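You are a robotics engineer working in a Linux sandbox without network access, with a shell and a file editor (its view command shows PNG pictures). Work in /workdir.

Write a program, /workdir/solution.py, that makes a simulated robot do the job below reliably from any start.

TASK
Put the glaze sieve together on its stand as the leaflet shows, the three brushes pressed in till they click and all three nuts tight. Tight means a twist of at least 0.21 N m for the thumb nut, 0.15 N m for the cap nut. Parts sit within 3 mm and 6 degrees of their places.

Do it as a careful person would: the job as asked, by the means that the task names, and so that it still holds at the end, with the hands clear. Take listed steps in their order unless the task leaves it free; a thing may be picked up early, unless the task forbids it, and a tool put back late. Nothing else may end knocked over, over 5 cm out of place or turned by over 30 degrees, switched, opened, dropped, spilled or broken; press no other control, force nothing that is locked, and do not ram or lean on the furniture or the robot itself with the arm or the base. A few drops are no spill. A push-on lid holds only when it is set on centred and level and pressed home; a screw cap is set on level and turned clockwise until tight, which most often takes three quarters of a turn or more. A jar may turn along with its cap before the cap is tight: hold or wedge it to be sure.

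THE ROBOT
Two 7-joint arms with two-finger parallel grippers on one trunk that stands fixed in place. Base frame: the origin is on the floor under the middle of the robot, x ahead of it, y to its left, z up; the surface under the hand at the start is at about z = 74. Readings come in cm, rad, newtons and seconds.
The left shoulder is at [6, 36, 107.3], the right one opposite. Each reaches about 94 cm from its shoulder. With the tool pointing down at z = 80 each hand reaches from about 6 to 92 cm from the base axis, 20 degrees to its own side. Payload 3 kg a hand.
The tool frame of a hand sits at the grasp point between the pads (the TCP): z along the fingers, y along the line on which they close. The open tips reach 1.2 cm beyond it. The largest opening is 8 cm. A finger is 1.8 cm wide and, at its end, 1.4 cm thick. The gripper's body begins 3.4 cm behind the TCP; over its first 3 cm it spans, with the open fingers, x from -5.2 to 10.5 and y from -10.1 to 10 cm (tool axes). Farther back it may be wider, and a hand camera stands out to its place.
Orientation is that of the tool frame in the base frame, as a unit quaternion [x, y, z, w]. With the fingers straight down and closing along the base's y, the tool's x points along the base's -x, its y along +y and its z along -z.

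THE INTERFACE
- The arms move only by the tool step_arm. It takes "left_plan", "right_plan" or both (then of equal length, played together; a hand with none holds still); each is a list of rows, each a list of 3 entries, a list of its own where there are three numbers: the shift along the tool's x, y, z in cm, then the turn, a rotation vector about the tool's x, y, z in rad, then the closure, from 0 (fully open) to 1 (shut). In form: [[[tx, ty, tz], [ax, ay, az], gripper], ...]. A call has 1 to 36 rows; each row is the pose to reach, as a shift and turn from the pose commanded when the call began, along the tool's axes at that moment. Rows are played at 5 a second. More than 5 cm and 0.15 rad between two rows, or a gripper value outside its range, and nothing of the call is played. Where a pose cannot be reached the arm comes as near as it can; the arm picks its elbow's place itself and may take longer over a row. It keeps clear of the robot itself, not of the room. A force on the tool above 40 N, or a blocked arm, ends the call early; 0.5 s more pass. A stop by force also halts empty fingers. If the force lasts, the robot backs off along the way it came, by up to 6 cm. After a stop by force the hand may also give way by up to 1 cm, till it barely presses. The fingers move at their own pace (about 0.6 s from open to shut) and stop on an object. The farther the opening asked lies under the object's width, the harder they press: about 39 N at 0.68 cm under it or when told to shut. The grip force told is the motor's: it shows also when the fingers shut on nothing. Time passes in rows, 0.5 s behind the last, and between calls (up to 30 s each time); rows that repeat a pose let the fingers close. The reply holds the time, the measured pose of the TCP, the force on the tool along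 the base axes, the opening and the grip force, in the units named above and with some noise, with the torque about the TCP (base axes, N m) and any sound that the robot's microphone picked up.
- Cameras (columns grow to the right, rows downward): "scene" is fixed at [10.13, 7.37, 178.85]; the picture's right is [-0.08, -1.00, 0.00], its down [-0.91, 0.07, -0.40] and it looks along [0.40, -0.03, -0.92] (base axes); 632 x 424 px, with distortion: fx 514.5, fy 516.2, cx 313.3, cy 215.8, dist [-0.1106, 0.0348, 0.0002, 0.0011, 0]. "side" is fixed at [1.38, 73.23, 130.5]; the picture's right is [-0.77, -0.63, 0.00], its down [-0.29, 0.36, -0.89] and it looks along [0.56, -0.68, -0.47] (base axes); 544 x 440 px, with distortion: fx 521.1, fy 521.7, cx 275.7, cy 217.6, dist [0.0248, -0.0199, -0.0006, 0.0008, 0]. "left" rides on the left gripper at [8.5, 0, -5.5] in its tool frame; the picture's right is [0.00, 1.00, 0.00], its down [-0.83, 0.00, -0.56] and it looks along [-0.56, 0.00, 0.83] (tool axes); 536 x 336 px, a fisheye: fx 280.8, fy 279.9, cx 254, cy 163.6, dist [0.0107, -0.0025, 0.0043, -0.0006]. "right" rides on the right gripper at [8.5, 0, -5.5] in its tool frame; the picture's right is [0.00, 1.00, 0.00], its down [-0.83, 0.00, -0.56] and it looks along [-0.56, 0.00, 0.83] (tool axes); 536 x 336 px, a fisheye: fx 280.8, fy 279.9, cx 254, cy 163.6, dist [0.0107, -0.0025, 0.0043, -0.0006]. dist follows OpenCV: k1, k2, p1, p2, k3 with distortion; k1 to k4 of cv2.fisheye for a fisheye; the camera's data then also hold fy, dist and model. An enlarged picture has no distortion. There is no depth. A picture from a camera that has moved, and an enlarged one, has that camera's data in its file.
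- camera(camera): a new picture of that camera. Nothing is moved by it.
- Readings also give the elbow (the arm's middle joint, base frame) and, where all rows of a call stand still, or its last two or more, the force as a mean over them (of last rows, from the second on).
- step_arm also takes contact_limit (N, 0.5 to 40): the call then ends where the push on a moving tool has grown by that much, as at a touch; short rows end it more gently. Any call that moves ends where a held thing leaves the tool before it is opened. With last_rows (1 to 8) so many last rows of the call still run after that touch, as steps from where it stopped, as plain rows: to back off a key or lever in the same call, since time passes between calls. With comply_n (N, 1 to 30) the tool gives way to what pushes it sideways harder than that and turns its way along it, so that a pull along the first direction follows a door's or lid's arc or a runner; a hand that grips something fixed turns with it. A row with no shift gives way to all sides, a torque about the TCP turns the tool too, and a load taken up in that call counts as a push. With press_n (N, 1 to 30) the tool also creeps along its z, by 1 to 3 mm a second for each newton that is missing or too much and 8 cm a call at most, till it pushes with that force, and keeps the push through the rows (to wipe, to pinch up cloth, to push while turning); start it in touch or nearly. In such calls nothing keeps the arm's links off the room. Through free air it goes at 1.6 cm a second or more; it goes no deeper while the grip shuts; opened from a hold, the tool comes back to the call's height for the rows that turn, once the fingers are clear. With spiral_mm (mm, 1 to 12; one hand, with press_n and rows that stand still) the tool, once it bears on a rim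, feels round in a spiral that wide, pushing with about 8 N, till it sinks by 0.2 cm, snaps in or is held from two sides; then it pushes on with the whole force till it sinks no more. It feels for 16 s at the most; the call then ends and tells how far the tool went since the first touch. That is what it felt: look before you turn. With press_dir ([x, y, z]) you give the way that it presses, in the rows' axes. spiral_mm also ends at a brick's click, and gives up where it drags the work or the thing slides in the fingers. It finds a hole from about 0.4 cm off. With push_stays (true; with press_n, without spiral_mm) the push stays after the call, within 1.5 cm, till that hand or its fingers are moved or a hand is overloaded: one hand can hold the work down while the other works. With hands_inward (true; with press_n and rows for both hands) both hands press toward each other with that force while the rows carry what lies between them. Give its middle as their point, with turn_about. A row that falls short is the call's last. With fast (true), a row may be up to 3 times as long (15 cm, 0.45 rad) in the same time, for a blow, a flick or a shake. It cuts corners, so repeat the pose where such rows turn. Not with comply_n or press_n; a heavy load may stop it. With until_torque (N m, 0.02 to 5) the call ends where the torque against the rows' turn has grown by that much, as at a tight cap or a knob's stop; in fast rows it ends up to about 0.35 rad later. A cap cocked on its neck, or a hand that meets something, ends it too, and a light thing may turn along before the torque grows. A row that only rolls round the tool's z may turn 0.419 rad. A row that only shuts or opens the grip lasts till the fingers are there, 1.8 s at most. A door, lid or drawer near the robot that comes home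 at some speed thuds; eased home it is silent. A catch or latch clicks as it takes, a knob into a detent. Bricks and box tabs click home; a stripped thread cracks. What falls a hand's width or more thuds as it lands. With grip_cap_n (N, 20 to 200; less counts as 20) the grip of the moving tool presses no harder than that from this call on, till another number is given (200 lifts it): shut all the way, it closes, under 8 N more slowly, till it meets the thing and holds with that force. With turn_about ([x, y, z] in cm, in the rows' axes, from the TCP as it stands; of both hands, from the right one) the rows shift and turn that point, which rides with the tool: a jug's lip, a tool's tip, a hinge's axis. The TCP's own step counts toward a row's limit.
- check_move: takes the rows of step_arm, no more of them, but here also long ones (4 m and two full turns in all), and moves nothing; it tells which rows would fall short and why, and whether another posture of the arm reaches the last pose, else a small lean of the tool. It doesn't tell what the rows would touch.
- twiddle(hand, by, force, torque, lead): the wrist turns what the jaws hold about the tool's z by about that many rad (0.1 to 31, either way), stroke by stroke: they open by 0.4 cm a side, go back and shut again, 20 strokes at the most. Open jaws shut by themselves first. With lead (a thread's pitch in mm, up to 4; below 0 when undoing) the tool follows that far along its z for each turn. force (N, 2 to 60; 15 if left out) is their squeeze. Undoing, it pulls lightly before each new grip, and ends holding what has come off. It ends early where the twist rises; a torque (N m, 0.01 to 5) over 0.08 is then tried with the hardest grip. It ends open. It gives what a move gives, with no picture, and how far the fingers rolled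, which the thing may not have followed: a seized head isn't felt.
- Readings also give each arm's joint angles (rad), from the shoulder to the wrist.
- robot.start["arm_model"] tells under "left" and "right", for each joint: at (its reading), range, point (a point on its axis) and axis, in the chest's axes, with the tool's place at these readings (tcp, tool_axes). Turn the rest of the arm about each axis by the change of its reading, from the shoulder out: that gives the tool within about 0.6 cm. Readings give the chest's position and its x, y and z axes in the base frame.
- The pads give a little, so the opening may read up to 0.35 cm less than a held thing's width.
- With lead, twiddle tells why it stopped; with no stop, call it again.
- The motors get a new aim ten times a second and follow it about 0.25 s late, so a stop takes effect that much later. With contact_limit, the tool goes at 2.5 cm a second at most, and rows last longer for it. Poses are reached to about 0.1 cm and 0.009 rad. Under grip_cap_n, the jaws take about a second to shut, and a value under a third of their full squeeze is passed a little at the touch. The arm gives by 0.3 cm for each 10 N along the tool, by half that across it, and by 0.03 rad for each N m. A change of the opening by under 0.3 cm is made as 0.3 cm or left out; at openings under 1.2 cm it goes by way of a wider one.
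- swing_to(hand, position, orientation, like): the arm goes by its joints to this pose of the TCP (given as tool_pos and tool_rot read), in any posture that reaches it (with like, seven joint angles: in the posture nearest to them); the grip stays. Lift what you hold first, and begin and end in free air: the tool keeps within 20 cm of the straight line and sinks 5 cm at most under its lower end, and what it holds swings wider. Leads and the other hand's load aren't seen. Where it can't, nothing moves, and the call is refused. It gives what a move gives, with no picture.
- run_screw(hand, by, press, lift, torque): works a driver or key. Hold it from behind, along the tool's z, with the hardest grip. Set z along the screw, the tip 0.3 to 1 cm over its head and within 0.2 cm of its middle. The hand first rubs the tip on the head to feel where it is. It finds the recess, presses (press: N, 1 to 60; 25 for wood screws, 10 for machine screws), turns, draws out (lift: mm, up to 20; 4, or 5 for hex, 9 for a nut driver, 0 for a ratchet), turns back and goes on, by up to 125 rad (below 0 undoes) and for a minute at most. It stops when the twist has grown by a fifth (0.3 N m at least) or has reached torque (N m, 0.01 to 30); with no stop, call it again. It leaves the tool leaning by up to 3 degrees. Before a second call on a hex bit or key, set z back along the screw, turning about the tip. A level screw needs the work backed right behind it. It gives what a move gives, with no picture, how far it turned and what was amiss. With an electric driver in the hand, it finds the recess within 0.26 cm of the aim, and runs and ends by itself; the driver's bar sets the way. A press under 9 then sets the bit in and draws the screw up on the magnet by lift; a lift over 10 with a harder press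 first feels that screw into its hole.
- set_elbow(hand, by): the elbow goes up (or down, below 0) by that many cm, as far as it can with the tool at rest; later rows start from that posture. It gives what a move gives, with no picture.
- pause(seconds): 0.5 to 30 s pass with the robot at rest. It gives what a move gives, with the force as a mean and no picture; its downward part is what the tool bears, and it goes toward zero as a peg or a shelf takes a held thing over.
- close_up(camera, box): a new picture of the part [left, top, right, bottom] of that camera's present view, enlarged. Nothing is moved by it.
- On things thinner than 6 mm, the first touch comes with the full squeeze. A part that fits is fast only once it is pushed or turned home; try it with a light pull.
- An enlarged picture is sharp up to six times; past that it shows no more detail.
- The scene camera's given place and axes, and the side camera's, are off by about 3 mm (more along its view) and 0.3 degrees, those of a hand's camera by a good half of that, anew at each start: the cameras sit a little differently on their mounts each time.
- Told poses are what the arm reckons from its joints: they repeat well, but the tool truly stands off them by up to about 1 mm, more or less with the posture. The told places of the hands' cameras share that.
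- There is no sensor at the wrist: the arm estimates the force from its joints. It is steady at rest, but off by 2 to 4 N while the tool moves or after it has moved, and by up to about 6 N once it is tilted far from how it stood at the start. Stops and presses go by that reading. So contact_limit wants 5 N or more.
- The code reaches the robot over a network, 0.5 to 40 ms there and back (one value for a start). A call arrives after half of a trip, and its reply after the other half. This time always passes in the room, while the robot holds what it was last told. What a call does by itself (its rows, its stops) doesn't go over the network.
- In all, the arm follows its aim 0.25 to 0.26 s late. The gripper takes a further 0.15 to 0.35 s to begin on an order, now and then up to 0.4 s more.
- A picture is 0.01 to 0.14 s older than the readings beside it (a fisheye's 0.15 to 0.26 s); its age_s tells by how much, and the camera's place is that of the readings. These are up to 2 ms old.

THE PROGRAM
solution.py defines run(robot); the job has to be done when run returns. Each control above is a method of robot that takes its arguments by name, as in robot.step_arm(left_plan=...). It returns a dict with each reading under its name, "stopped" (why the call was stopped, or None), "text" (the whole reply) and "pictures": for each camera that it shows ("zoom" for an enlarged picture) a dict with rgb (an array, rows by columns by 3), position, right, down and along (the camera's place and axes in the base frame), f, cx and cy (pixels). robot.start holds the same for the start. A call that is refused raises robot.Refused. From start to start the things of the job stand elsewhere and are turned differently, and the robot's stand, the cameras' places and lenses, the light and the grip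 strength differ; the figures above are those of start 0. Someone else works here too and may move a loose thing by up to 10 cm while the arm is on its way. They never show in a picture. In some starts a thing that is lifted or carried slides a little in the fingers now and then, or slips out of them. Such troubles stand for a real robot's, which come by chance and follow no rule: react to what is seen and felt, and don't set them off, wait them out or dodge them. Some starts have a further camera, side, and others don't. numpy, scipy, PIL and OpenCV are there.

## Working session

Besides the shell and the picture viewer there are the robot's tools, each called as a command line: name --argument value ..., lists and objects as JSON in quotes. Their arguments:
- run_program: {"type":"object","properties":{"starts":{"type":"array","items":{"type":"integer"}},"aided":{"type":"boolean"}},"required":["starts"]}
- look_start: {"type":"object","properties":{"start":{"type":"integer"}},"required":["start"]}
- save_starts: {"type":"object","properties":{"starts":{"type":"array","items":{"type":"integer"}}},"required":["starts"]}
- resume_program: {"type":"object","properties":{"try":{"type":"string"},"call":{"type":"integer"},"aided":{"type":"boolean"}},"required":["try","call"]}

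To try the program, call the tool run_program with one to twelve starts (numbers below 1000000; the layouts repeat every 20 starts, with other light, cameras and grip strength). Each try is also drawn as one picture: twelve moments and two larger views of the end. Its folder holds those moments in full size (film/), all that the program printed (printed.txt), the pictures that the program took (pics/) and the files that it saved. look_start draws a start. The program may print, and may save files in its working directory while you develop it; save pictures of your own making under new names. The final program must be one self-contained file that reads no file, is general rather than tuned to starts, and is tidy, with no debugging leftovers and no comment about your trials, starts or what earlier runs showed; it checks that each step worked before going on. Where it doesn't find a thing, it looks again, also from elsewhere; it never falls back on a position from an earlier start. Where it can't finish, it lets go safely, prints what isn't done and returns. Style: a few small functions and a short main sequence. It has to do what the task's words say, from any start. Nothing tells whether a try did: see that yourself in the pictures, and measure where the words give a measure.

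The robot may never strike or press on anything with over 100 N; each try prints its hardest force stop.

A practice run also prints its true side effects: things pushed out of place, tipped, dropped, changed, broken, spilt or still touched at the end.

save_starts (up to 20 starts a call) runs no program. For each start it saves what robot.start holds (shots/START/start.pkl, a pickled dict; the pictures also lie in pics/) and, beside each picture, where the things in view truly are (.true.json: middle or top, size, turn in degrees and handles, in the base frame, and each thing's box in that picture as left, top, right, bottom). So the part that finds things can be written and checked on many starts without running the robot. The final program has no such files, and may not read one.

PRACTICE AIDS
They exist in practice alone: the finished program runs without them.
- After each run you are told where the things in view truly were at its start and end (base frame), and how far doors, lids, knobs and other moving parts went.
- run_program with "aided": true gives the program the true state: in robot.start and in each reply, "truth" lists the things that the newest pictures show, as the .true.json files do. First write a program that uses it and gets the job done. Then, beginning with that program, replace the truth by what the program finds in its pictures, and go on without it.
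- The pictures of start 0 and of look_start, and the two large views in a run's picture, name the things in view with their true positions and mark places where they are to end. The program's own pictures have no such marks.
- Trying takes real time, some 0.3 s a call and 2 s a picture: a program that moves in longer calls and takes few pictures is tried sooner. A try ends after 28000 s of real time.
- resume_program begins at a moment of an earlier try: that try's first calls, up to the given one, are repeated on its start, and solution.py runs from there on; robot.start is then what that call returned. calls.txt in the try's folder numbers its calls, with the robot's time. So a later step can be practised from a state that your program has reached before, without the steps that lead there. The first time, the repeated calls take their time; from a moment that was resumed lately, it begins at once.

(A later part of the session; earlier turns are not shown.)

```bash
cd /workdir && cat src/d_job.py
```

```text
# ---------------------------------------------------------------- the bench

PARTS = ["screen", "rotor", *["brush"] * 3, "hopper", "bridge", "bush", *["thumb nut"] * 2, "crank", "cap nut"]


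@dataclass(eq=False)
class Part:
    kind: Kind
    frame: np.ndarray

    @property
    def middle(self):
        return moved(self.frame, self.kind.shape.middle)

    @property
    def top(self):
        return moved(self.frame, self.kind.shape.surface())[:, 2].max()


class Bench:
    """The two arms and what is known of the things before them."""

    def __init__(self, robot):
        self.robot, self.sounds, readings = robot, [], dict(robot.start)
        self.arms = [Arm(robot, side, readings, self.sounds) for side in ("left", "right")]
        self.correction = pose()
        self.stand = self.leaflet = self.scene = None
        self.loose, self.mounted, self.spots, self.tried = [], [], [], []

    def things(self, *but):
        fixed = [(shape, frame) for shape, frame in ((STAND, self.stand), (LEAFLET, self.leaflet)) if frame is not None]
        return fixed + [(part.kind.shape, part.frame) for part in self.mounted + self.loose if part not in but]

    def sky(self, *but, more=()):
        margin = [] if self.leaflet is None else [(LEAFLET, self.leaflet @ pose((-0.6, 0, 0.3)))]
        return Skyline([*self.things(*but), *margin, *more])

    def part(self, name):
        return next(part for part in self.mounted if part.kind.name == name)

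    def heard(self, *words):
        return any(word in sound for word in words for sound in self.sounds)

    def other(self, arm):
        return self.arms[1 - self.arms.index(arm)]

    def handiest(self, goal_of):
        """The arm for which its goal is the easiest; one that is near it already comes first."""
        return min(self.arms, key=lambda arm: arm.strain(goal_of(arm)) + 2 * (gap(arm.frame, goal_of(arm)) > 15))

    def park(self, *arms):
        for arm in arms or self.arms:
            try:
                if gap(arm.frame, arm.home) > 3:
                    arm.travel(arm.home, self.sky())
            except Trouble:
                arm.swing(arm.home[:3, 3])

    def bring(self, arm, goal):
        """Takes a hand to a pose. It comes down slowly among the loose parts, for these may have been shifted."""
        self.park(self.other(arm))
        arm.travel(goal, self.sky(), max((part.top for part in self.loose), default=TABLE))
        above = raised(goal, arm.frame[2, 3] - goal[2, 3])
        if gap(above, goal) > 0.5:
            arm.move(above)
        arm.creep(goal)

    def overview(self, point=None, radius=0):
        """A picture from the scene camera: all of it, or enlarged round a point."""
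        if point is None:
            data = self.scene = self.robot.camera(camera="scene")["pictures"]["scene"]
        else:
            part = Picture(self.scene, self.correction).box(point, radius)
            data = self.robot.close_up(camera="scene", box=part)["pictures"]["zoom"]
        return Picture(data, self.correction, colour_cast(self.scene))

    def viewpoints(self, centre):
        """Cameras to search with, one after the other: the scene camera, then the hands' from all round."""
        self.park()
        yield self.overview, centre, 55, []
        for x, y in ((12, 8), (12, -8), (-14, -8), (-14, 8), (-12, 34), (10, 32), (10, -32), (-12, -34)):
            arm, spot = self.arms[y < 0], centre + (x, y, 0)
            hand = pose((-6, 0, 24), 0, 150, 180) if x > 0 else pose((-4, 0, 24), 0, 180)
            with suppress(Trouble):
                self.park(self.other(arm))
                arm.open(8)
                arm.travel(pose(spot, bearing(spot - arm.shoulder)) @ hand, self.sky())
            yield arm.view, spot, 22, [arm.body]

    def find_fixture(self, name, shape, centre, reach):
        turns = [pose(yaw=yaw) for yaw in np.arange(-32, 32, 50 / shape.radius)]
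        for view, _, _, hand in self.viewpoints(on_table((58, 0))):
            best = 0, None
            for match, frame in scan(view(), shape, turns, centre, reach)[:3]:
                with suppress(Trouble):
                    close = view(moved(frame, shape.middle), shape.radius + 1)
                    frame, share = fit(close, shape, frame, (0.4, 0.4, 0, 0, 0, 1.5), hand)
                    best = max(best, (match + share, frame), key=first)
            if best[0] > 0.7:
                return best[1]
        raise Trouble(f"the {name} is nowhere to be seen")

    def measure_stand(self):
        """Takes the stand's place from a hand's camera, and with it the error of the scene camera."""
        arm = self.arms[int(self.stand[1, 3] < 0)]
        for yaw in (0, 40, -40):
            self.bring(arm, self.stand @ pose(yaw=yaw) @ pose((5, 0, 24), 0, 180))
            frame, share = fit(arm.view(moved(self.stand, (0, 0, 8)), 15), STAND, self.stand, (0.6, 0.6, 0, 0, 0, 1), [arm.body])
            if share > 0.5:
                self.correction = pose(frame[:3, 3] - self.stand[:3, 3])
                self.stand, self.leaflet = frame, self.correction @ self.leaflet
                return
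        raise Trouble("the stand can't be made out from near by")

    def sightings(self, view, whole, kind, count, centre, reach, things):
        """Looks closely at the likeliest places of a kind of part."""
        tried = []
        others = things + [(BRIDGE, part.frame) for part in self.loose if part.kind.name == "bridge" != kind.name]
        for _, frame in islice(candidates(whole, kind.shape, kind.turns(), centre, reach, things), 40):
            spot = moved(frame, kind.shape.middle)
            if len(tried) < count + 3 and all(norm(spot - other) > 2.5 for other in tried):
                tried.append(spot)
                with suppress(Trouble):
                    sure, frame = recognise(view(spot, kind.shape.radius + 5), kind, frame, 3, others, bool(self.spots))
                    if sure > SURE:
                        yield sure, Part(kind, frame)

    def survey(self, thorough=False):
        """Finds the parts that are not on the stand yet; when thorough, it compares what all the viewpoints show."""
        wanted = Counter(PARTS) - Counter(part.kind.name for part in self.mounted)
        missing, seen = wanted, []
        for view, centre, reach, hand in self.viewpoints(self.stand[:3, 3]):
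            whole, things = view(), self.things(*self.loose) + hand
            for name in wanted if thorough else missing:
                seen += self.sightings(view, whole, KINDS[name], wanted[name], centre, reach, things)
            missing, self.loose = wanted.copy(), []
            for _, part in sorted(seen, key=first, reverse=True):
                if missing[part.kind.name] and distance_to(self.things(), part.middle) > 0.85:
                    self.loose.append(part)
                    missing -= Counter([part.kind.name])
            if not missing and not thorough:
                return

    def free_spot(self, kind, arms):
        """An open place for a part, between those where the parts lay and near to these arms."""
        others = np.vstack([moved(frame, shape.surface())[:, :2] for shape, frame in self.things()])

        def merit(spot):
            room = norm(others - spot[:2], axis=1).min() - min(kind.shape.high[:2])
            stretch = max(norm((spot - arm.shoulder)[:2]) for arm in arms)
            return np.interp(room, (-10, 2, 11), (-60, 2, 11)) - max(stretch - 66, 0) / 2
        return max(self.spots, key=merit)


def get_ready(bench):
    bench.park()
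    bench.stand = bench.find_fixture("stand", STAND, on_table((58, 0)), 28)
    bench.leaflet = bench.find_fixture("leaflet", LEAFLET, bench.stand[:3, 3] + (22, 0, 0), 18)
    for arm in bench.arms:
        arm.calibrate()
    bench.measure_stand()
    bench.survey()
    bench.spots = [on_table((a.middle + b.middle) / 2) for a, b in combinations(bench.loose, 2)]


# ---------------------------------------------------------------- picking up and setting down

@dataclass(eq=False)
class Plan:
    cost: float
    part: Part
    arm: Arm
    grip: Grip
    pick: np.ndarray
    place: np.ndarray = None


def hand_options(bench, sky, frames, grip):
    """For a part in each of these poses: the arms that can hold it so, with the cost and the hand's pose."""
    body = gripper(grip.opening)
    for ideal in (frame @ grip.hand for frame in frames):
        if abs(ideal[2, 1]) > 0.15 or ideal[2, 2] > -0.5:
            continue
        hand = above_table(ideal, grip)
        if gap(hand, ideal) > 1.1 or sky.room(moved(hand, body.surface(3)), 0.4) < 0:
            continue
        if (tightness := sky.tightness(moved(hand, body.surface(0.7)))) == np.inf or behind_knob(bench, hand):
            continue
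        for arm in bench.arms:
            if (strain := arm.strain(hand)) < np.inf and sky.room(wrist := arm.wrist(hand), 0.8) > 0.1:
                yield tightness + strain + np.interp(sky.room(wrist), (0, 1, 4), (5, 1, 0)), arm, hand


def behind_knob(bench, hand):
    """Whether the knob of the mounted crank stands between a hand's camera and its fingers."""
    return any(distance_to([(CRANK, part.frame)], moved(hand, np.linspace(0, HAND_CAMERA, 20))).min() < 1
               for part in bench.mounted if part.kind.shape is CRANK)


def above_table(hand, grip):
    lowest = moved(hand, gripper(grip.opening).surface(0.7))[:, 2].min()
    return raised(hand, max(0, TABLE + 0.18 - lowest))


def ways_to_take(bench, sky, part, fitting=False):
    """The ways to take hold of a part, the easiest first. One that has failed counts as harder."""
    def on_part(hand):
        pad = moved(inv(part.frame) @ hand, (0, 0, 0.6))
        return (pad > part.kind.shape.low).all() and (pad < part.kind.shape.high).all()

    def repeats(hand):
        return sum(gap(hand, old) < 2 and norm((hand - old)[:3, :3]) < 0.8 for old in bench.tried)

    return sorted((Plan(cost + grip.cost + gap(arm.frame, hand) / 100 + repeats(hand), part, arm, grip, hand)
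                   for grip in part.kind.grips if grip.fitting or not fitting
                   for cost, arm, hand in hand_options(bench, sky, part.kind.alike(part.frame), grip)
                   if on_part(hand)), key=by_cost)


def effort_to_take(bench, sky, part):
    return min(map(by_cost, ways_to_take(bench, sky, part)), default=np.inf)


def ways_to_carry(bench, sky, part, targets, fitting=False):
    """The ways to take a part to one of the target poses, the easiest first."""
    places = lru_cache(None)(lambda grip: sorted(hand_options(bench, sky, targets, grip), key=first))
    plans = (replace(plan, cost=plan.cost + cost, place=hand) for plan in ways_to_take(bench, sky, part, fitting)
             for cost, _, hand in [option for option in places(plan.grip) if option[1] is plan.arm][:2])
    return sorted(islice(plans, 150), key=by_cost)


def in_reach(bench, plans):
    """The first plan that its arm can follow: from where it is, or failing that from its home."""
    for afresh, plan in (*product([False], plans[:10]), *product([True], plans[:40])):
        bench.park(*bench.arms if afresh else [bench.other(plan.arm)])
        if plan.arm.reaches(raised(plan.pick, 15), plan.pick, raised(plan.pick, 15), raised(plan.place, 10), plan.place):
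            return plan


def plan_to_seat(bench, part, seat):
    return in_reach(bench, ways_to_carry(bench, bench.sky(part), part, part.kind.alike(seat), True))


def plan_to_open_spot(bench, part, seat=None):
    """A plan to stand a part in the open: as nearly upright as can be, and turned so that it can be taken on."""
    kind, sky = part.kind, bench.sky(part)
    rests = [[kind.lying(0)]]
    if tilt_of(part.frame) > 135:
        rests.append([kind.lying(0, 90, spin) for spin in (0, 180)])
    if tilt_of(part.frame) > 45:
        rests.append(kind.alike(pose(-on_table(part.middle)) @ part.frame))
    takers = (bench.arms, *{(plan.arm,) for plan in ways_to_take(bench, sky, part)})
    for (better, rest), arms in product(zip([[], *rests], rests), takers):
        spot = bench.free_spot(kind, arms)
        turns = [pose(spot, yaw) for yaw in range(0, 360, 20)]
        if better or seat is not None and kind.period:
            onward = [turn @ frame for frame in better for turn in turns] or kind.alike(seat)
            turns = [turn for turn in turns if ways_to_carry(bench, sky, Part(kind, turn @ rest[0]), onward, not better)]
        if plan := in_reach(bench, ways_to_carry(bench, sky, part, [turn @ frame for frame in rest for turn in turns])):
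            return plan


def plan_to_make_room(bench, part):
    """A plan to move a neighbour that, alone or with a second one, keeps the hands from a part."""
    effort = effort_to_take(bench, bench.sky(part), part)
    near = sorted((other for other in bench.loose if other is not part),
                  key=lambda other: norm(other.middle - part.middle) - other.kind.shape.radius)[:4]
    for group in (*permutations(near, 1), *permutations(near, 2)):
        if effort_to_take(bench, bench.sky(part, *group), part) < effort - 1:
            if plan := plan_to_open_spot(bench, group[0]):
                return plan


def look_at(bench, arm, part):
    """Finds a loose part again with the hand's camera. Gives how far it is from where it was thought."""
    kind, others, best = part.kind, [*bench.things(part), arm.body], (0, part.frame, 0)
    for reach in (2, 11):
        if best[0] < SURE + 0.03:
            sure, frame = recognise(arm.view(part.middle, kind.shape.radius + reach), kind, part.frame, reach, others)
            frame = nearest_spin(kind, frame, part.frame)
            shift = norm(moved(frame - part.frame, kind.shape.surface()), axis=1).max()
            best = max(best, (sure + 0.05 * (shift < 0.4), frame, shift), key=first)
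    sure, part.frame, shift = best
    if sure < SURE - 0.04:
        raise Trouble(f"the {kind.name} is not where it was")
    return shift


def nearest_spin(kind, frame, like):
    """The pose, among those that are the same for this kind of part, which is turned most like another."""
    turn = (inv(frame) @ like)[:2, :2]
    spin = bearing((turn[0, 0] + turn[1, 1], turn[1, 0] - turn[0, 1]))
    return frame @ pose(yaw=spin - wrap(spin, kind.period) if kind.period else spin)


def viewing_height(bench, plan):
    """How far above its grip the hand is clear of the part, and its camera sees the part over the other things."""
    part, eye = plan.part, moved(plan.pick, HAND_CAMERA)
    least = max(part.top + 1.5 - moved(plan.pick, gripper(plan.grip.opening).surface())[:, 2].min(), TABLE + 9 - eye[2])
    for height in least + np.arange(0, 15, 2):
        if distance_to(bench.things(part), np.linspace(on_table(part.middle), eye + (0, 0, height), 60)).min() > 0:
            return height
    return least


def pick_up(bench, plan):
    """Takes hold of the part, unless it turns out to lie elsewhere."""
    arm, part, hold, hover = plan.arm, plan.part, inv(plan.part.frame) @ plan.pick, viewing_height(bench, plan)
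< truncated lines 311-476 >
        goal = aim(bench, arm, seat)
        arm.settle(raised(goal, kind.rise + 0.35))
        arm.lower(kind.rise + 0.6, 10)
        if short() > 0 and (again or short() < kind.rise / 5):
            arm.feel_in()
        if short() < 0:
            return
        arm.move(raised(goal, kind.rise + kind.slide), step=0.5)
    raise Trouble(f"the {kind.name} does not go in")


def is_seated(bench, arm, part, seat):
    """Looks, from more than one side if need be, whether a part that was let go sits in its place."""
    kind, place = part.kind, arm.frame[:3, 3]
    for turn in (None, -60, 60):
        if turn:
            bench.bring(arm, arm.upright(place + (0, 0, 6), turn))
        picture = arm.view(part.middle, kind.shape.radius + (5 if kind.shape is BRUSH else 1.5))
        if kind.shape is BRUSH:
            find_seat(bench, arm, picture, seat, (kind.shape, part.frame))
        target = nearest_spin(kind, seat.target(kind), part.frame)
        seen, share = best_fit(picture, kind.shape, (target, raised(target, (part.frame - target)[2, 3])),
                               (0.15, 0.15, 0.2, 2, 2, 2), [*bench.things(), arm.body])
        miss = (seen - target)[:3, 3]
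        if share > 0.4 and norm(miss[:2]) < 0.4 and -0.4 < miss[2] < kind.slack and tilt_of(seen) < 9:
            part.frame = target
            return True
    return False


def leave_seated(bench, plan, seat):
    """Lets go of a part that was set in. One that does not stay home is taken again and eased down."""
    arm, kind, hand = plan.arm, plan.arm.load, plan.arm.frame
    for _ in range(3):
        part = let_go(arm, plan.grip.opening)
        if is_seated(bench, arm, part, seat):
            return part
        bench.bring(arm, raised(hand, 0.4))
        arm.grasp(kind, raised(part.frame, 0.4), plan.grip.width)
        arm.feel_in()
    raise Trouble(f"the {kind.name} does not sit in its place")


def mount(bench, name, on=STAND, at=(0, 0), yaw=0, finish=None):
    """Sets a part onto the stand or onto a part that is there; `finish` is done before the hand lets go."""
    base = next((part for part in bench.mounted if on in part.kind.shape), None)
    seat = Seat(on, base.frame if base else bench.stand, pose((*at, 0), yaw))
    bring_forward(bench)
    plan = fetch(bench, name, seat.target(KINDS[name]))
    bench.sounds.clear()
    set_in(bench, plan, seat)
    if finish:
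        finish(bench, plan.arm, seat)
    bench.mounted.append(leave_seated(bench, plan, seat))
    bench.tried.clear()
    if on in ROTOR:
        base.frame = seat.base


def put_away(bench, arm):
    """Puts the held part back where it was taken, if need be from a fresh posture; failing that, in the open."""
    arm.sag = arm.load.slide
    in_the_open = arm.upright(bench.free_spot(arm.load, [arm]))
    for afresh, place in ((False, arm.taken_at), (True, arm.taken_at), (True, in_the_open)):
        with suppress(Trouble):
            if afresh:
                arm.swing([48, 20 * arm.sign, 110])
            stand_down(bench, arm, place)
        if not arm.load:
            return
    raise Trouble(f"the {arm.load.name} can't be put down")


def free_hands(bench):
    """Lets go of everything and takes both hands away."""
    for arm in bench.arms:
        if arm.load:
            put_away(bench, arm)
        if arm.closure == 1:
            arm.open(min(arm.width + 1.5, 8))
        if (rise := TABLE + 15 - arm.frame[2, 3]) > 0:
            arm.follow(arm.line(arm.frame, raised(arm.frame, rise), 1))
    bench.park()


# ---------------------------------------------------------------- the steps

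def mount_rotor(bench):
    mount(bench, "rotor", on=SCREEN, yaw=yaw_of(bench.stand) + 60 - yaw_of(bench.part("screen").frame))


def press_brush(bench):
    """Presses the brush that was just set into its ring with the shut fingers, till it clicks.

    The upright hand backs the shaft meanwhile: else the rotor tips and the screen takes the push.
    """
    brush = bench.mounted[-1]
    outward = bearing(brush.middle - bench.part("rotor").frame[:3, 3])
    above = pose(brush.frame[:3, 3] + (0, 0, 5.25), outward, 190)
    arm = bench.handiest(lambda _: above)
    arm.open(0)
    bench.bring(arm, above)
    for inward, force in ((0.25, 22), (0.4, 28), (0.1, 32), (0.55, 32), (0.25, 34)):
        if not bench.heard("snap", "click"):
            arm.settle(pose(above[:3, 3] - inward * heading(outward), outward, 180))
            arm.lower(2.5, force)
            arm.move(raised(arm.frame, 0.6), above, step=0.5)
    if not bench.heard("snap", "click"):
        raise Trouble("the brush does not click")


def press_bush(bench):
    """Presses the bush home with the finger tips, one on each side of the shaft, and feels how high it stands."""
    place = bench.part("bush").frame[:3, 3] + (0, 0, 3.45)
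    arm = bench.handiest(lambda arm: arm.upright(place))
    arm.open(2.1)
    bench.bring(arm, raised(arm.upright(place), 3))
    for force in (26, 32):
        arm.settle(raised(arm.upright(place), 1.2))
        arm.lower(2.8, force)
        if arm.frame[2, 3] < place[2] + 0.2:
            arm.move(raised(arm.frame, 4), step=0.8)
            return
    raise Trouble("the bush does not go home")


def read_rotor(bench):
    """Measures how the rotor is turned: the square on its shaft leaves four ways, and the rings tell which."""
    rotor = bench.part("rotor")
    square = moved(rotor.frame, SQUARE.middle)
    guesses = [bench.stand @ pose((x, y, rotor.kind.seat), yaw)
               for x, y, yaw in product(both(0.17), both(0.17), range(0, 90, 10))]
    arm = bench.handiest(lambda arm: arm.upright(square))
    arm.open(5)
    for turn in (0, -50, 50):
        bench.bring(arm, arm.upright(square, turn) @ pose((-3, 0, -5.2)))
        others = [*bench.things(rotor), arm.body]
        frame, share = best_fit(arm.view(square, 2.2), SQUARE, guesses, (0.15, 0.15, 0, 0, 0, 4), others)
        if share > 0.68:
            picture = arm.view(rotor.middle, 7)
            rotor.frame = max((frame @ pose(yaw=yaw) for yaw in range(0, 360, 90)),
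                              key=lambda way: fit(picture, ROTOR, way, (0, 0, 0, 1.5, 1.5, 1), others, pose(square))[1])
            return
    raise Trouble("the square of the shaft can't be made out")


def blocking_poses(bench, helper, direction):
    """The way of a level hand whose open fingers go round the knob of a crank that points in this direction."""
    return [helper.home, pose((55, 36 * helper.sign, 108), -90 * helper.sign, 135),
            *(pose(bench.stand[:3, 3] + out * heading(direction) + (0, 0, up), direction + 180, 80)
              for out, up in ((19, 32), (19, 19.2), (11, 19.2), (5.8, 19.2)))]


def turn_to_helper(bench, arm, seat):
    """Turns the crank that was just set on to where one hand can hold it while the other reaches the shaft."""
    now, axis = yaw_of(arm.frame @ arm.held), pose(seat.base[:3, 3])

    def turned(angle):
        return axis @ pose((0, 0, 0.15), angle) @ inv(axis) @ arm.frame

    def effort(option):
        helper, turn = option
        turner = bench.other(helper)
        return (max(map(helper.strain, blocking_poses(bench, helper, now + turn))) + abs(turn) / 150
                + turner.strain(turner.upright(arm.frame[:3, 3])))

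    options = [(helper, (yaw_of(bench.stand) + helper.sign * side - now) % 360 - back)
               for helper, side, back in product(bench.arms, (58, 122), (0, 360))]
    for leeway, (helper, turn) in product((both(8), [0]), sorted(options, key=effort)):
        if (abs(arm.twist(arm.frame[:3, 3], yaw_of(arm.frame)) + turn) < 158
                and arm.reaches(turned(turn), raised(turned(turn), 5))
                and all(helper.reaches(*blocking_poses(bench, helper, now + turn + off)) for off in leeway)):
            arm.move(*map(turned, np.linspace(0, turn, int(abs(turn) / 5) + 2)))
            seat.base = axis @ pose(yaw=turn) @ inv(axis) @ seat.base
            return
    raise Trouble("no hand can hold the crank")


def close_on(bench, arm, nut, look=True):
    """Puts an upright, open hand round a nut that sits on its thread."""
    def hand():
        return arm.upright(nut.frame[:3, 3] + (0, 0, 1.5))
    if gap(arm.frame, hand()) > 1:
        arm.open(4.2)
        bench.bring(arm, raised(hand(), 2.5))
        if look:
            find_nut(arm, nut)
        arm.settle(raised(hand(), 2.5))
    arm.settle(hand())


def find_nut(arm, nut):
    picture, guesses = arm.view(nut.middle, 3.5), (nut.frame, raised(nut.frame, -0.4))
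    for aside, least in ((0.1, 0.56), (0.2, 0.4)):
        seen, share = best_fit(picture, nut.kind.shape, guesses, (aside, aside, 0.25, 0, 0, 0), [arm.body])
        if share > least:
            nut.frame = seen
            return
    raise Trouble(f"the {nut.kind.name} is not on its thread")


def tighten(bench, arm, nut, pitch, torque, height):
    for _ in range(8):
        close_on(bench, arm, nut)
        reply = arm.call("twiddle", hand=arm.side, by=15, force=15, torque=torque, lead=pitch)
        find_nut(arm, nut)
        if "torque asked" in (reply["stopped"] or "") and nut.frame[2, 3] < TABLE + height + 0.25:
            return
    raise Trouble(f"the {nut.kind.name} does not get tight")


def tighten_thumb_nut(bench):
    nut = bench.mounted[-1]
    arm = bench.arms[int(moved(inv(bench.stand), nut.middle)[1] < 0)]
    tighten(bench, arm, nut, pitch=1.25, torque=0.32, height=14.2)


def mount_crank(bench):
    read_rotor(bench)
    mount(bench, "crank", on=SQUARE, yaw=-90, finish=turn_to_helper)


def crank_direction(bench):
    """Sees from above where the crank points. It droops a little as long as its nut is loose."""
    crank = bench.part("crank")
    axis, turns = crank.frame[:3, 3], [pose(yaw=yaw) for yaw in range(0, 360, 5)]
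    for view, _, _, hand in bench.viewpoints(axis - (0, 0, 8)):
        with suppress(Trouble):
            picture = view(axis, 9)
            found = [frame for _, frame in scan(picture, CRANK, turns, axis, 1)[:3]]
            guesses = [frame @ pose(tilt=droop) for frame in (*found, crank.frame) for droop in (0, 5)]
            frame, share = best_fit(picture, CRANK, guesses, (0.2, 0.2, 0, 0, 0, 3), bench.things(crank) + hand)
            if share > 0.48:
                crank.frame = pose(axis, yaw_of(frame))
                return yaw_of(frame)
    raise Trouble("the crank can't be made out on the shaft")


def tighten_cap_nut(bench):
    """One hand turns the cap nut while the other keeps the crank from turning along."""
    nut, direction = bench.part("cap nut"), crank_direction(bench)
    helper = bench.arms[int(wrap(direction - yaw_of(bench.stand)) < 0)]
    arm, (*way, at_knob) = bench.other(helper), blocking_poses(bench, helper, direction)
    close_on(bench, arm, nut)
    if not helper.reaches(*way, at_knob):
        helper.swing(helper.home[:3, 3])
    helper.open(3.4)
    helper.move(*way, step=2.5)
    try:
        helper.creep(at_knob)
        helper.open(2.4)
        tighten(bench, arm, nut, pitch=1.0, torque=0.25, height=16.85)
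    finally:
        helper.open(3.4)
        helper.move(way.pop(), step=1)
        helper.move(*reversed(way))


def point_crank(bench):
    """Turns the crank clockwise by the cap nut till it points to the right, as in the leaflet's view from above.

    The crank and the rotor share the play of the square. A long turn ends early, as a short one is more exact.
    """
    nut = bench.part("cap nut")
    arm = bench.handiest(lambda arm: arm.upright(nut.middle))
    for tolerance in np.linspace(1.6, 4, 8):
        turn = (crank_direction(bench) - yaw_of(bench.stand) + 90 - SQUARE_PLAY / 2) % 360
        if abs(wrap(turn)) < tolerance:
            return
        close_on(bench, arm, nut, look=False)
        stroke = turn if 6 < turn < 60 else (turn - 25) % 360
        arm.call("twiddle", hand=arm.side, by=float(np.radians(stroke)), force=15)
    raise Trouble("the crank does not point to the right")


def bush_has_risen(bench, arm):
    """Looks across the bridge whether there is a gap under the bush's flange."""
    bush, bridge = bench.part("bush"), bench.part("bridge")
    pivot = bench.stand @ pose((0, 0, bush.kind.seat))
    arm.open(7)
    bench.bring(arm, pivot @ pose((-5, 0, 5), 0, 180))
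    picture = arm.view(bush.middle, 4)
    seat, _ = fit(picture, BRIDGE, bridge.frame, (0.15, 0, 0, 0, 0, 0.3), [*bench.things(bridge), arm.body], pivot)
    seen, share = fit(picture, BUSH, seat, (0.03, 0.15, 0.2, 0, 0, 0), [*bench.things(bush), arm.body], pivot)
    return share > 0.5 and (seen - seat)[2, 3] > 0.18


def check_bush(bench):
    """Turning the shaft can draw the bush up. Then the fingers go astride the crank, take the flange and push it back."""
    bush, crank, arm = bench.part("bush"), bench.part("crank"), bench.arms[1]
    if bush_has_risen(bench, arm):
        arm.open(4.2)
        bench.bring(arm, pose(bush.frame[:3, 3] + (0, 0, 2.9), yaw_of(crank.frame) + 180, 180))
        arm.open(0)
        arm.lower(1.1, 26)
        arm.open(4.2)
        if bush_has_risen(bench, arm):
            raise Trouble("the bush stands too high")


STEPS = [
    ("screen", partial(mount, name="screen")),
    ("rotor", mount_rotor),
    *(step for n, ring in enumerate(RINGS, 1) for step in (
        (f"brush {n}", partial(mount, name="brush", on=ROTOR, at=ring)),
        (f"pressing brush {n} in", press_brush))),
    ("hopper", partial(mount, name="hopper", on=SCREEN)),
    ("bridge", partial(mount, name="bridge", yaw=90)),
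    ("bush", partial(mount, name="bush", on=BRIDGE)),
    ("pressing the bush in", press_bush),
    *(step for side, y in (("left", POST), ("right", -POST)) for step in (
        (f"{side} thumb nut", partial(mount, name="thumb nut", at=(0, y))),
        (f"tightening the {side} thumb nut", tighten_thumb_nut))),
    ("crank", mount_crank),
    ("cap nut", partial(mount, name="cap nut", on=SQUARE)),
    ("tightening the cap nut", tighten_cap_nut),
    ("turning the crank to the right", point_crank),
    ("checking that the bush is still home", check_bush)]


def attempt(bench, step):
    """Does a step. After a mishap it lets go, looks where the parts are now and tries again."""
    for mishaps in range(7):
        try:
            if mishaps:
                free_hands(bench)
                bench.survey(thorough=mishaps in (3, 5))
            return step(bench)
        except Trouble as trouble:
            print(f"Mishap: {trouble}.")
    raise Trouble("this step keeps going wrong")


def run(robot):
    bench, to_do = Bench(robot), list(STEPS)
    try:
        get_ready(bench)
        while to_do:
            attempt(bench, to_do[0][1])
            to_do.pop(0)
        print("The sieve is together.")
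    except (Trouble, robot.Refused) as trouble:
        print(f"Stopped: {trouble}. Not done: {', '.join(map(first, to_do))}.")
    with suppress(Trouble, robot.Refused):
        free_hands(bench)
```

```bash
cd /workdir && cat src/c_arm.py
```

```text
# ---------------------------------------------------------------- the arms

class Skyline:
    """The height of the things over each spot: a hand that stays above it can come and go straight up."""
    CELL, SIZE = 0.2, 1200
    MARGINS = {1.6: 0, 0.8: 1, 0.4: 3}

    def __init__(self, things):
        top = np.full((self.SIZE, self.SIZE), TABLE, np.float32)
        for shape, frame in things:
            points = moved(frame, shape.surface())
            np.maximum.at(top, self.index(points), points[:, 2])
        self.tops = {margin: cv2.dilate(top, cv2.getStructuringElement(
            cv2.MORPH_ELLIPSE, (2 * round(margin / self.CELL) + 1,) * 2)) for margin in self.MARGINS}

    def index(self, points):
        return tuple(np.clip(np.rint(points[:, :2] / self.CELL + self.SIZE / 2), 0, self.SIZE - 1).astype(int).T)

    def room(self, points, margin=1.6):
        """How far the points could sink, with a margin to all sides."""
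        return (points[:, 2] - self.tops[margin][self.index(points)]).min()

    def tightness(self, points):
        return next((cost for margin, cost in self.MARGINS.items() if self.room(points, margin) > 0.08), np.inf)


class Arm:
    def __init__(self, robot, side, readings, sounds):
        self.robot, self.side, self.readings, self.sounds = robot, side, readings, sounds
        self.sign = 1 if side == "left" else -1
        self.shoulder = np.array([6, 36 * self.sign, 107.3])
        self.home = pose((35, 55 * self.sign, 110), 0, 180)
        self.lens, self.lens_frame = robot.camera(camera=side)["pictures"][side], self.frame
        self.correction, self.tint = pose(), colour_cast(self.lens)
        self.closure = float(np.clip(1 - self.width / 8, 0, 1))
        self.load = self.held = self.taken_at = self.least_width = None
        self.sag = 0  # how much lower the load may hang than is known

    @property
    def frame(self):
        frame = pose(self.readings[self.side + "_tool_pos"])
        frame[:3, :3] = Rotation.from_quat(self.readings[self.side + "_tool_rot"]).as_matrix()
        return frame

    @property
    def width(self):
        return self.readings[self.side + "_width"]

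    @property
    def body(self):
        return gripper(round(self.width, 1)), self.frame

    def call(self, control, **arguments):
        try:
            reply = getattr(self.robot, control)(**arguments)
        except self.robot.Refused as refusal:
            raise Trouble(f"the {self.side} arm refused a move ({refusal})") from refusal
        self.readings.update(reply)
        self.sounds += [line for line in reply["text"].splitlines() if line.startswith("heard")]
        return reply

    def twist(self, place, yaw):
        """How far the wrist is turned from the middle of its range."""
        return wrap(yaw - bearing(place - self.shoulder) + 45 * self.sign)

    def upright(self, place, twist=0):
        """The pose with the fingers straight down and the wrist turned so far from the middle of its range."""
        return pose(place, twist - self.twist(place, 0), 180)

    def coordinates(self, frame):
        """A hand pose as x, y, z, yaw, roll and lean, with the yaw inside the wrist's range."""
        place = frame[:3, 3]
        yaw, roll, tilt = Rotation.from_matrix(frame[:3, :3]).as_euler("ZXY", degrees=True)
        return np.r_[place, self.twist(place, yaw) - self.twist(place, 0), roll, wrap(tilt - 180)]

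    def strain(self, frame):
        """How awkward a hand pose is for this arm."""
        twist = abs(self.twist(frame[:3, 3], yaw_of(frame)))
        wrist, forearm, _ = self.wrist_joint(frame)
        stretch = norm(wrist - self.shoulder)
        if twist > 152 or stretch > 70:
            return np.inf
        straightness = np.interp(forearm @ frame[:3, 2], (0.9, 1), (0, 3 * (stretch > 50)))
        crossing = max(0, -self.sign * bearing(wrist - self.shoulder) - 45)
        ahead, aside, _ = moved(pose(yaw=-bearing(forearm)), frame[:3, 2] - forearm)
        bent_back = max(0, ahead + 0.15 - 2 * abs(aside))
        return ((twist / 130) ** 2 + max(0, stretch - 53, 34 - stretch) ** 2 / 65 + straightness + (crossing / 8) ** 2
                + 8 * bent_back)

    def wrist_joint(self, frame):
        """For a hand pose: where the wrist is, and the directions of the forearm and of the wrist's axle."""
        way = moved(frame, (0, 0, -20.7)) - self.shoulder
        forearm = pose(yaw=bearing(way), tilt=108 - norm(way[:2]))[:3, 0]
        axle = unit(np.cross(forearm, frame[:3, 2]))
        return self.shoulder + way + 8.8 * np.cross(axle, frame[:3, 2]), forearm, axle

    def wrist(self, frame):
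        """Points on the wrist and the forearm for a hand pose; they stand out toward the other arm."""
        middle, forearm, axle = self.wrist_joint(frame)
        return middle - WRIST.surface(1.5) @ [forearm, np.cross(axle, forearm), axle * self.sign]

    def line(self, start, goal, step=4.0, turn=7.0):
        a, b = self.coordinates(start), self.coordinates(goal)
        count = int(max(norm((b - a)[:3]) / step, abs(b - a)[3:].sum() / turn)) + 1
        way = np.linspace(a, b, count + 1)[1:]
        frames = np.array([pose(place) for place in way[:, :3]])
        frames[:, :3, :3] = Rotation.from_euler("ZXY", way[:, 3:] + (0, 0, 180), degrees=True).as_matrix()
        return list(frames)

    def plan(self, frames):
        rows, last = [], np.zeros(3)
        for step in inv(self.frame) @ np.array(frames):
            turn = Rotation.from_matrix(step[:3, :3]).as_rotvec()
            last = turn + unit(turn) * 2 * np.pi * round((last - turn) @ unit(turn) / (2 * np.pi))
            rows.append([step[:3, 3].tolist(), last.tolist(), self.closure])
        return {self.side + "_plan": rows}

    def reaches(self, *goals):
        frames = [f for a, b in zip((self.frame, *goals), goals) for f in self.line(a, b, 20, 30)]
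        with suppress(self.robot.Refused):
            return "fall short" not in self.robot.check_move(**self.plan(frames))["text"]

    def follow(self, frames, **options):
        """Goes through the poses, also past those that are just out of reach. Tells whether it got to the last one."""
        while frames:
            reply = self.call("step_arm", **self.plan(frames[:36]), **options)
            if self.load and ("left the tool" in reply["text"] or self.width < self.least_width):
                name, self.load = self.load.name, None
                raise Trouble(f"the {name} slipped out of the fingers")
            short = re.search(r"out of reach.*?row (\d+)", reply["text"])
            played = int(short[1]) if short else 36
            if reply["stopped"] or short and gap(self.frame, frames[:played][-1]) > 1.5:
                return False
            frames = frames[played:]
        return True

    def move(self, *goals, step=4.0, **options):
        frames = [f for a, b in zip((self.frame, *goals), goals) for f in self.line(a, b, step)]
        if not self.follow(frames, **options) or gap(self.frame, goals[-1]) > 1.5:
            raise Trouble(f"the {self.side} hand was held up on its way")

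    def creep(self, goal):
        self.move(goal, step=0.5, contact_limit=12)

    def settle(self, goal):
        self.creep(goal)
        for _ in range(5):
            miss = (goal - self.frame)[:3, 3]
            if norm(miss * (1, 1, 0.4)) > 0.05:
                self.follow([pose(0.6 * miss) @ self.frame])

    def lower(self, depth, force):
        """Pushes down, with this force at the most, and lets the push off."""
        goal = raised(self.frame, -depth)
        if self.follow(self.line(self.frame, goal, 0.15), contact_limit=force):
            self.follow([raised(self.frame, self.frame[2, 3] - goal[2, 3])])

    def feel_in(self):
        """Pushes down while it feels round for the way in."""
        self.follow([self.frame] * 10, press_n=9, spiral_mm=3, press_dir=(-self.frame[2, :3]).tolist())

    def travel(self, goal, sky, floor=TABLE):
        """Goes over the skyline to the goal, or to a pose straight above it, and never sinks below the floor.

        A wide load gets room to droop.
        """
        points, clearance = self.body[0].surface(), 3
        if self.load:
            points = np.r_[points, moved(self.held, self.load.shape.surface())]
            clearance = np.interp(self.load.shape.radius, (2, 8), (1.7, 3.4)) + self.sag
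        way = [self.frame, *self.line(self.frame, goal, 1.5 if self.load else 2.5)]
        heights = [f[2, 3] + clearance - sky.room(np.r_[moved(f, points), self.wrist(f)]) for f in way]
        heights[0], heights[-1] = max(heights[0], way[0][2, 3]), max(heights[-1], goal[2, 3])
        heights = [max(heights[max(i - 1, 0):i + 2]) for i in range(len(way))]
        lowest = floor + clearance + goal[2, 3] - moved(goal, points)[:, 2].min()
        heights = np.minimum(np.maximum.accumulate(heights), np.maximum.accumulate(heights[::-1])[::-1].clip(lowest))
        way = [raised(f, height - f[2, 3]) for f, height in zip(way, heights)]
        for stretch, step in ((way[:1], 1.5), (way[1:], 3)):
            self.move(*stretch, step=step)
            self.raise_elbow()

    def raise_elbow(self):
        """Undoes the elbow's drift to the side, which brings the forearm down and the shoulder to its stop."""
        aside = heading(bearing(self.wrist_joint(self.frame)[0] - self.shoulder) + 90)
        if abs((self.readings[self.side + "_elbow"] - self.shoulder) @ aside) > 7:
            self.call("set_elbow", hand=self.side, by=30)

    def swing(self, place):
        """Gets the arm out of a posture from which it can't go straight."""
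        self.follow(self.line(self.frame, raised(self.frame, place[2] - self.frame[2, 3]), 2))
        self.call("swing_to", hand=self.side, position=list(map(float, place)), orientation=[0, 1, 0, 0],
                  like=self.robot.start[self.side + "_joint angles"])

    def open(self, width):
        self.load, self.closure = None, 1 - width / 8
        self.follow([self.frame] * 3)

    def grasp(self, kind, part, width):
        self.closure = 1
        self.follow([self.frame] * 4)
        if abs(self.width - width) > 0.3 + 0.05 * width:
            raise Trouble(f"the fingers missed the {kind.name}")
        self.load, self.held, self.taken_at = kind, inv(self.frame) @ part, self.frame
        self.least_width, self.sag = min(self.width / 2, 0.3), 0

    def view(self, point=None, radius=0):
        """A picture from the hand's camera: all of it, or enlarged round a point."""
        self.call("pause", seconds=0.5)
        if point is None:
            data = self.robot.camera(camera=self.side)["pictures"][self.side]
        else:
            part = Picture(self.lens, self.frame @ inv(self.lens_frame)).box(point, radius)
            data = self.robot.close_up(camera=self.side, box=part)["pictures"]["zoom"]
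        return Picture(data, self.frame @ self.correction @ inv(self.frame), self.tint)

    def calibrate(self):
        """Learns how the camera sits on its mount from where it sees the finger pads."""
        for width in (4.5, 6, 3):
            self.open(width)
            picture = self.view(self.frame[:3, 3], width / 2 + 2.5)
            seen, share = fit(picture, pads(self.width), self.frame, (0.2,) * 3 + (0.15,) * 3, pivot=pose(picture.eye))
            if share > 0.55:
                self.correction = inv(seen) @ self.frame
                return
        raise Trouble(f"the {self.side} camera does not show the fingers")
```

```bash
cd /workdir && sed -n 305,480p src/d_job.py
```

```text
    return least


def pick_up(bench, plan):
    """Takes hold of the part, unless it turns out to lie elsewhere."""
    arm, part, hold, hover = plan.arm, plan.part, inv(plan.part.frame) @ plan.pick, viewing_height(bench, plan)
    bench.tried.append(plan.pick)
    arm.open(plan.grip.opening)
    bench.bring(arm, raised(plan.pick, hover))
    if look_at(bench, arm, part) > 0.6:
        return False
    pick = above_table(part.frame @ hold, plan.grip)
    arm.creep(raised(pick, hover - 1))
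    arm.settle(pick)
    arm.grasp(part.kind, part.frame, plan.grip.width)
    bench.loose.remove(part)
    return True


def let_go(arm, opening):
    """Opens the fingers and lifts the hand off. Gives the part as it was left."""
    part = Part(arm.load, arm.frame @ arm.held)
    arm.open(opening)
    arm.follow(arm.line(arm.frame, raised(arm.frame, max(part.top + 3 - arm.frame[2, 3], 2)), 0.8))
    return part


def stand_down(bench, arm, place):
    """Leaves the held part on the table."""
    def height(hand):
        return min(moved(hand @ arm.held, arm.load.shape.surface())[:, 2].min(),
                   moved(hand, arm.body[0].surface())[:, 2].min() - 0.2) - TABLE
    bench.bring(arm, raised(place, max(1.2 - height(place), 1) + arm.sag))
    arm.lower(height(arm.frame) + 0.1, 7)
    bench.loose.append(let_go(arm, arm.width + 1.4))
    look_at(bench, arm, bench.loose[-1])


def plan_to_slide(bench, part, seat):
    """A plan to draw a flat part over the table, under the finger tips, to where a hand can take it."""
    kind, sky, plans = part.kind, bench.sky(part), []
    sole = kind.shape.surface()[kind.shape.surface()[:, 2] < 0.1] + (0, 0, 0.2)
    for shift in sorted(product(range(-36, 37, 3), range(-6, 7, 2), [0]), key=norm)[1:]:
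        way = [part.frame @ pose(at) for at in np.linspace(0, shift, int(norm(shift) / 2) + 2)]
        if len(plans) > 12 or gap(way[-1], bench.stand) > 42 or any(sky.room(moved(f, sole), 0.8) < 0 for f in way):
            continue
        onward = ways_to_carry(bench, sky, Part(kind, way[-1]), kind.alike(seat), True)
        for grip in grips(2, kind.shape.high[2], (-20, 0, 20), yaws=range(0, 360, 15)) if onward else ():
            options = [{arm: cost for cost, arm, _ in hand_options(bench, sky, [f], grip)} for f in way]
            plans += [Plan(max(costs[arm] for costs in options) + grip.cost + 2 * onward[0].cost + norm(shift) / 6,
                           part, arm, grip, way[0] @ grip.hand, way[-1] @ grip.hand)
                      for arm in bench.arms if all(arm in costs for costs in options)]
    return in_reach(bench, sorted(plans, key=by_cost))


def slide(bench, plan):
    arm, part = plan.arm, plan.part
    arm.open(plan.grip.opening)
    bench.bring(arm, raised(plan.pick, 2))
    if look_at(bench, arm, part) < 1:
        arm.lower(2.2, 6)
        arm.follow(arm.line(arm.frame, raised(plan.place, (arm.frame - plan.place)[2, 3]), 0.7),
                   press_n=7, press_dir=(-arm.frame[2, :3]).tolist())
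        part.frame = pose((arm.frame - plan.pick)[:3, 3] * (1, 1, 0)) @ part.frame
        arm.move(raised(arm.frame, 4), step=1)
        look_at(bench, arm, part)


def restand(bench, plan):
    if pick_up(bench, plan):
        stand_down(bench, plan.arm, plan.place)


def fetch(bench, name, seat):
    """Ends with such a part in a hand, in a grip that serves to set it in."""
    def any_plan(planner, *more):
        parts = sorted((part for part in bench.loose if part.kind.name == name), key=lambda part: gap(part.frame, seat))
        return next(filter(None, (planner(bench, part, *more) for part in parts)), None)

    if all(part.kind.name != name for part in bench.loose):
        raise Trouble(f"the {name} is nowhere to be seen")
    for _ in range(10):
        if plan := any_plan(plan_to_seat, seat):
            if pick_up(bench, plan):
                return plan
        elif plan := any_plan(plan_to_open_spot, seat):
            restand(bench, plan)
        elif name == "bridge" and (plan := any_plan(plan_to_slide, seat)):
            slide(bench, plan)
        elif plan := any_plan(plan_to_make_room):
            restand(bench, plan)
        else:
            break
    raise Trouble(f"no hand can get at the {name}")


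def bring_forward(bench):
    """Stands in the open those small parts that no hand could get at once the sieve has grown."""
    for part in [part for part in bench.loose if part.kind.shape.radius < 5]:
        earlier = PARTS[:PARTS.index(part.kind.name)]
        gone = [other for other in bench.loose if other.kind.name in earlier]
        sky = bench.sky(part, *gone, more=[(OUTLINES[name], bench.stand) for name in OUTLINES if name in earlier])
        for _ in range(4):
            if not gone or part not in bench.loose or effort_to_take(bench, sky, part) < 5.5:
                break
            if not (plan := plan_to_open_spot(bench, part) or plan_to_make_room(bench, part)):
                break
            restand(bench, plan)


# ---------------------------------------------------------------- setting parts in

@dataclass(eq=False)
class Seat:
    """Where a part goes: on which thing, and where on it as seen from above."""
    shape: Shape
    base: np.ndarray
    offset: np.ndarray

    def target(self, kind):
        frame = self.base @ self.offset
        return pose((frame[0, 3], frame[1, 3], TABLE + kind.seat), yaw_of(frame))


def find_seat(bench, arm, picture, seat, part):
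    """Sees the thing that takes the part, near to where it was set. Only the rotor can turn and rock."""
    others = [thing for thing in bench.things() if seat.shape not in thing[0]] + [arm.body, part]
    place = next(frame[:3, 3] for shape, frame in bench.things() if seat.shape in shape)
    spread = {ROTOR: (0.1, 0.1, 0, 0, 0, 4), SQUARE: (0.1, 0.1, 0.06, 0, 0, 4)}.get(seat.shape, (0.06,) * 3 + (0, 0, 0.3))
    with suppress(Trouble):
        base, share = fit(picture, seat.shape, pose(place, yaw_of(seat.base)), spread, others)
        if share > 0.4:
            seat.base = base


def find_load(bench, arm, picture):
    """Sees the held part, which may have slid down in the fingers. Where it is hidden, it counts as unmoved."""
    kind, part, others = arm.load, arm.frame @ arm.held, [*bench.things(), arm.body]
    upright = pose(arm.frame[:3, 3], yaw_of(arm.frame))
    seen, share = fit(picture, kind.shape, part, (0.12, 0.06, 0.25, 1, 3, 1.5), others, upright)
    if share > 0.45:
        return seen
    if picture.unhidden(moved(part, kind.shape.surface(kind.shape.radius / 3)), bench.things()).mean() < 0.5:
        return part
    slid = [raised(part, -drop) @ pose(yaw=spin) for drop in np.arange(0.7, kind.slide, 0.7) for spin in range(-40, 41, 20)]
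    seen, share = best_fit(picture, kind.shape, slid, (0.15, 0.15, 0.35, 2, 2, 10), others)
    if share < 0.6:
        raise Trouble(f"the {kind.name} has shifted in the fingers")
    return seen


def aim(bench, arm, seat):
    """Sees the held part and its seat in one picture. Gives the hand's pose with the part home."""
    kind = arm.load
    entry, middle = raised(seat.target(kind), kind.rise)[:3, 3], moved(arm.frame @ arm.held, kind.shape.middle)
    picture = arm.view((entry + middle) / 2, kind.shape.radius + (6 if kind.shape is BRUSH else 2.5))
    part = find_load(bench, arm, picture)
    arm.held = inv(arm.frame) @ part
    find_seat(bench, arm, picture, seat, (kind.shape, part))
    return nearest_spin(kind, seat.target(kind), part) @ inv(arm.held)


def set_in(bench, plan, seat):
    arm, kind, goal = plan.arm, plan.arm.load, plan.place

    def short():
        return arm.frame[2, 3] - goal[2, 3] - kind.slack

    bench.bring(arm, raised(goal, kind.rise + kind.slide))
    for again in (False, True, True):
        goal = aim(bench, arm, seat)
        arm.creep(raised(goal, kind.rise + 0.7))
        goal = aim(bench, arm, seat)
        arm.settle(raised(goal, kind.rise + 0.35))
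        arm.lower(kind.rise + 0.6, 10)
        if short() > 0 and (again or short() < kind.rise / 5):
```

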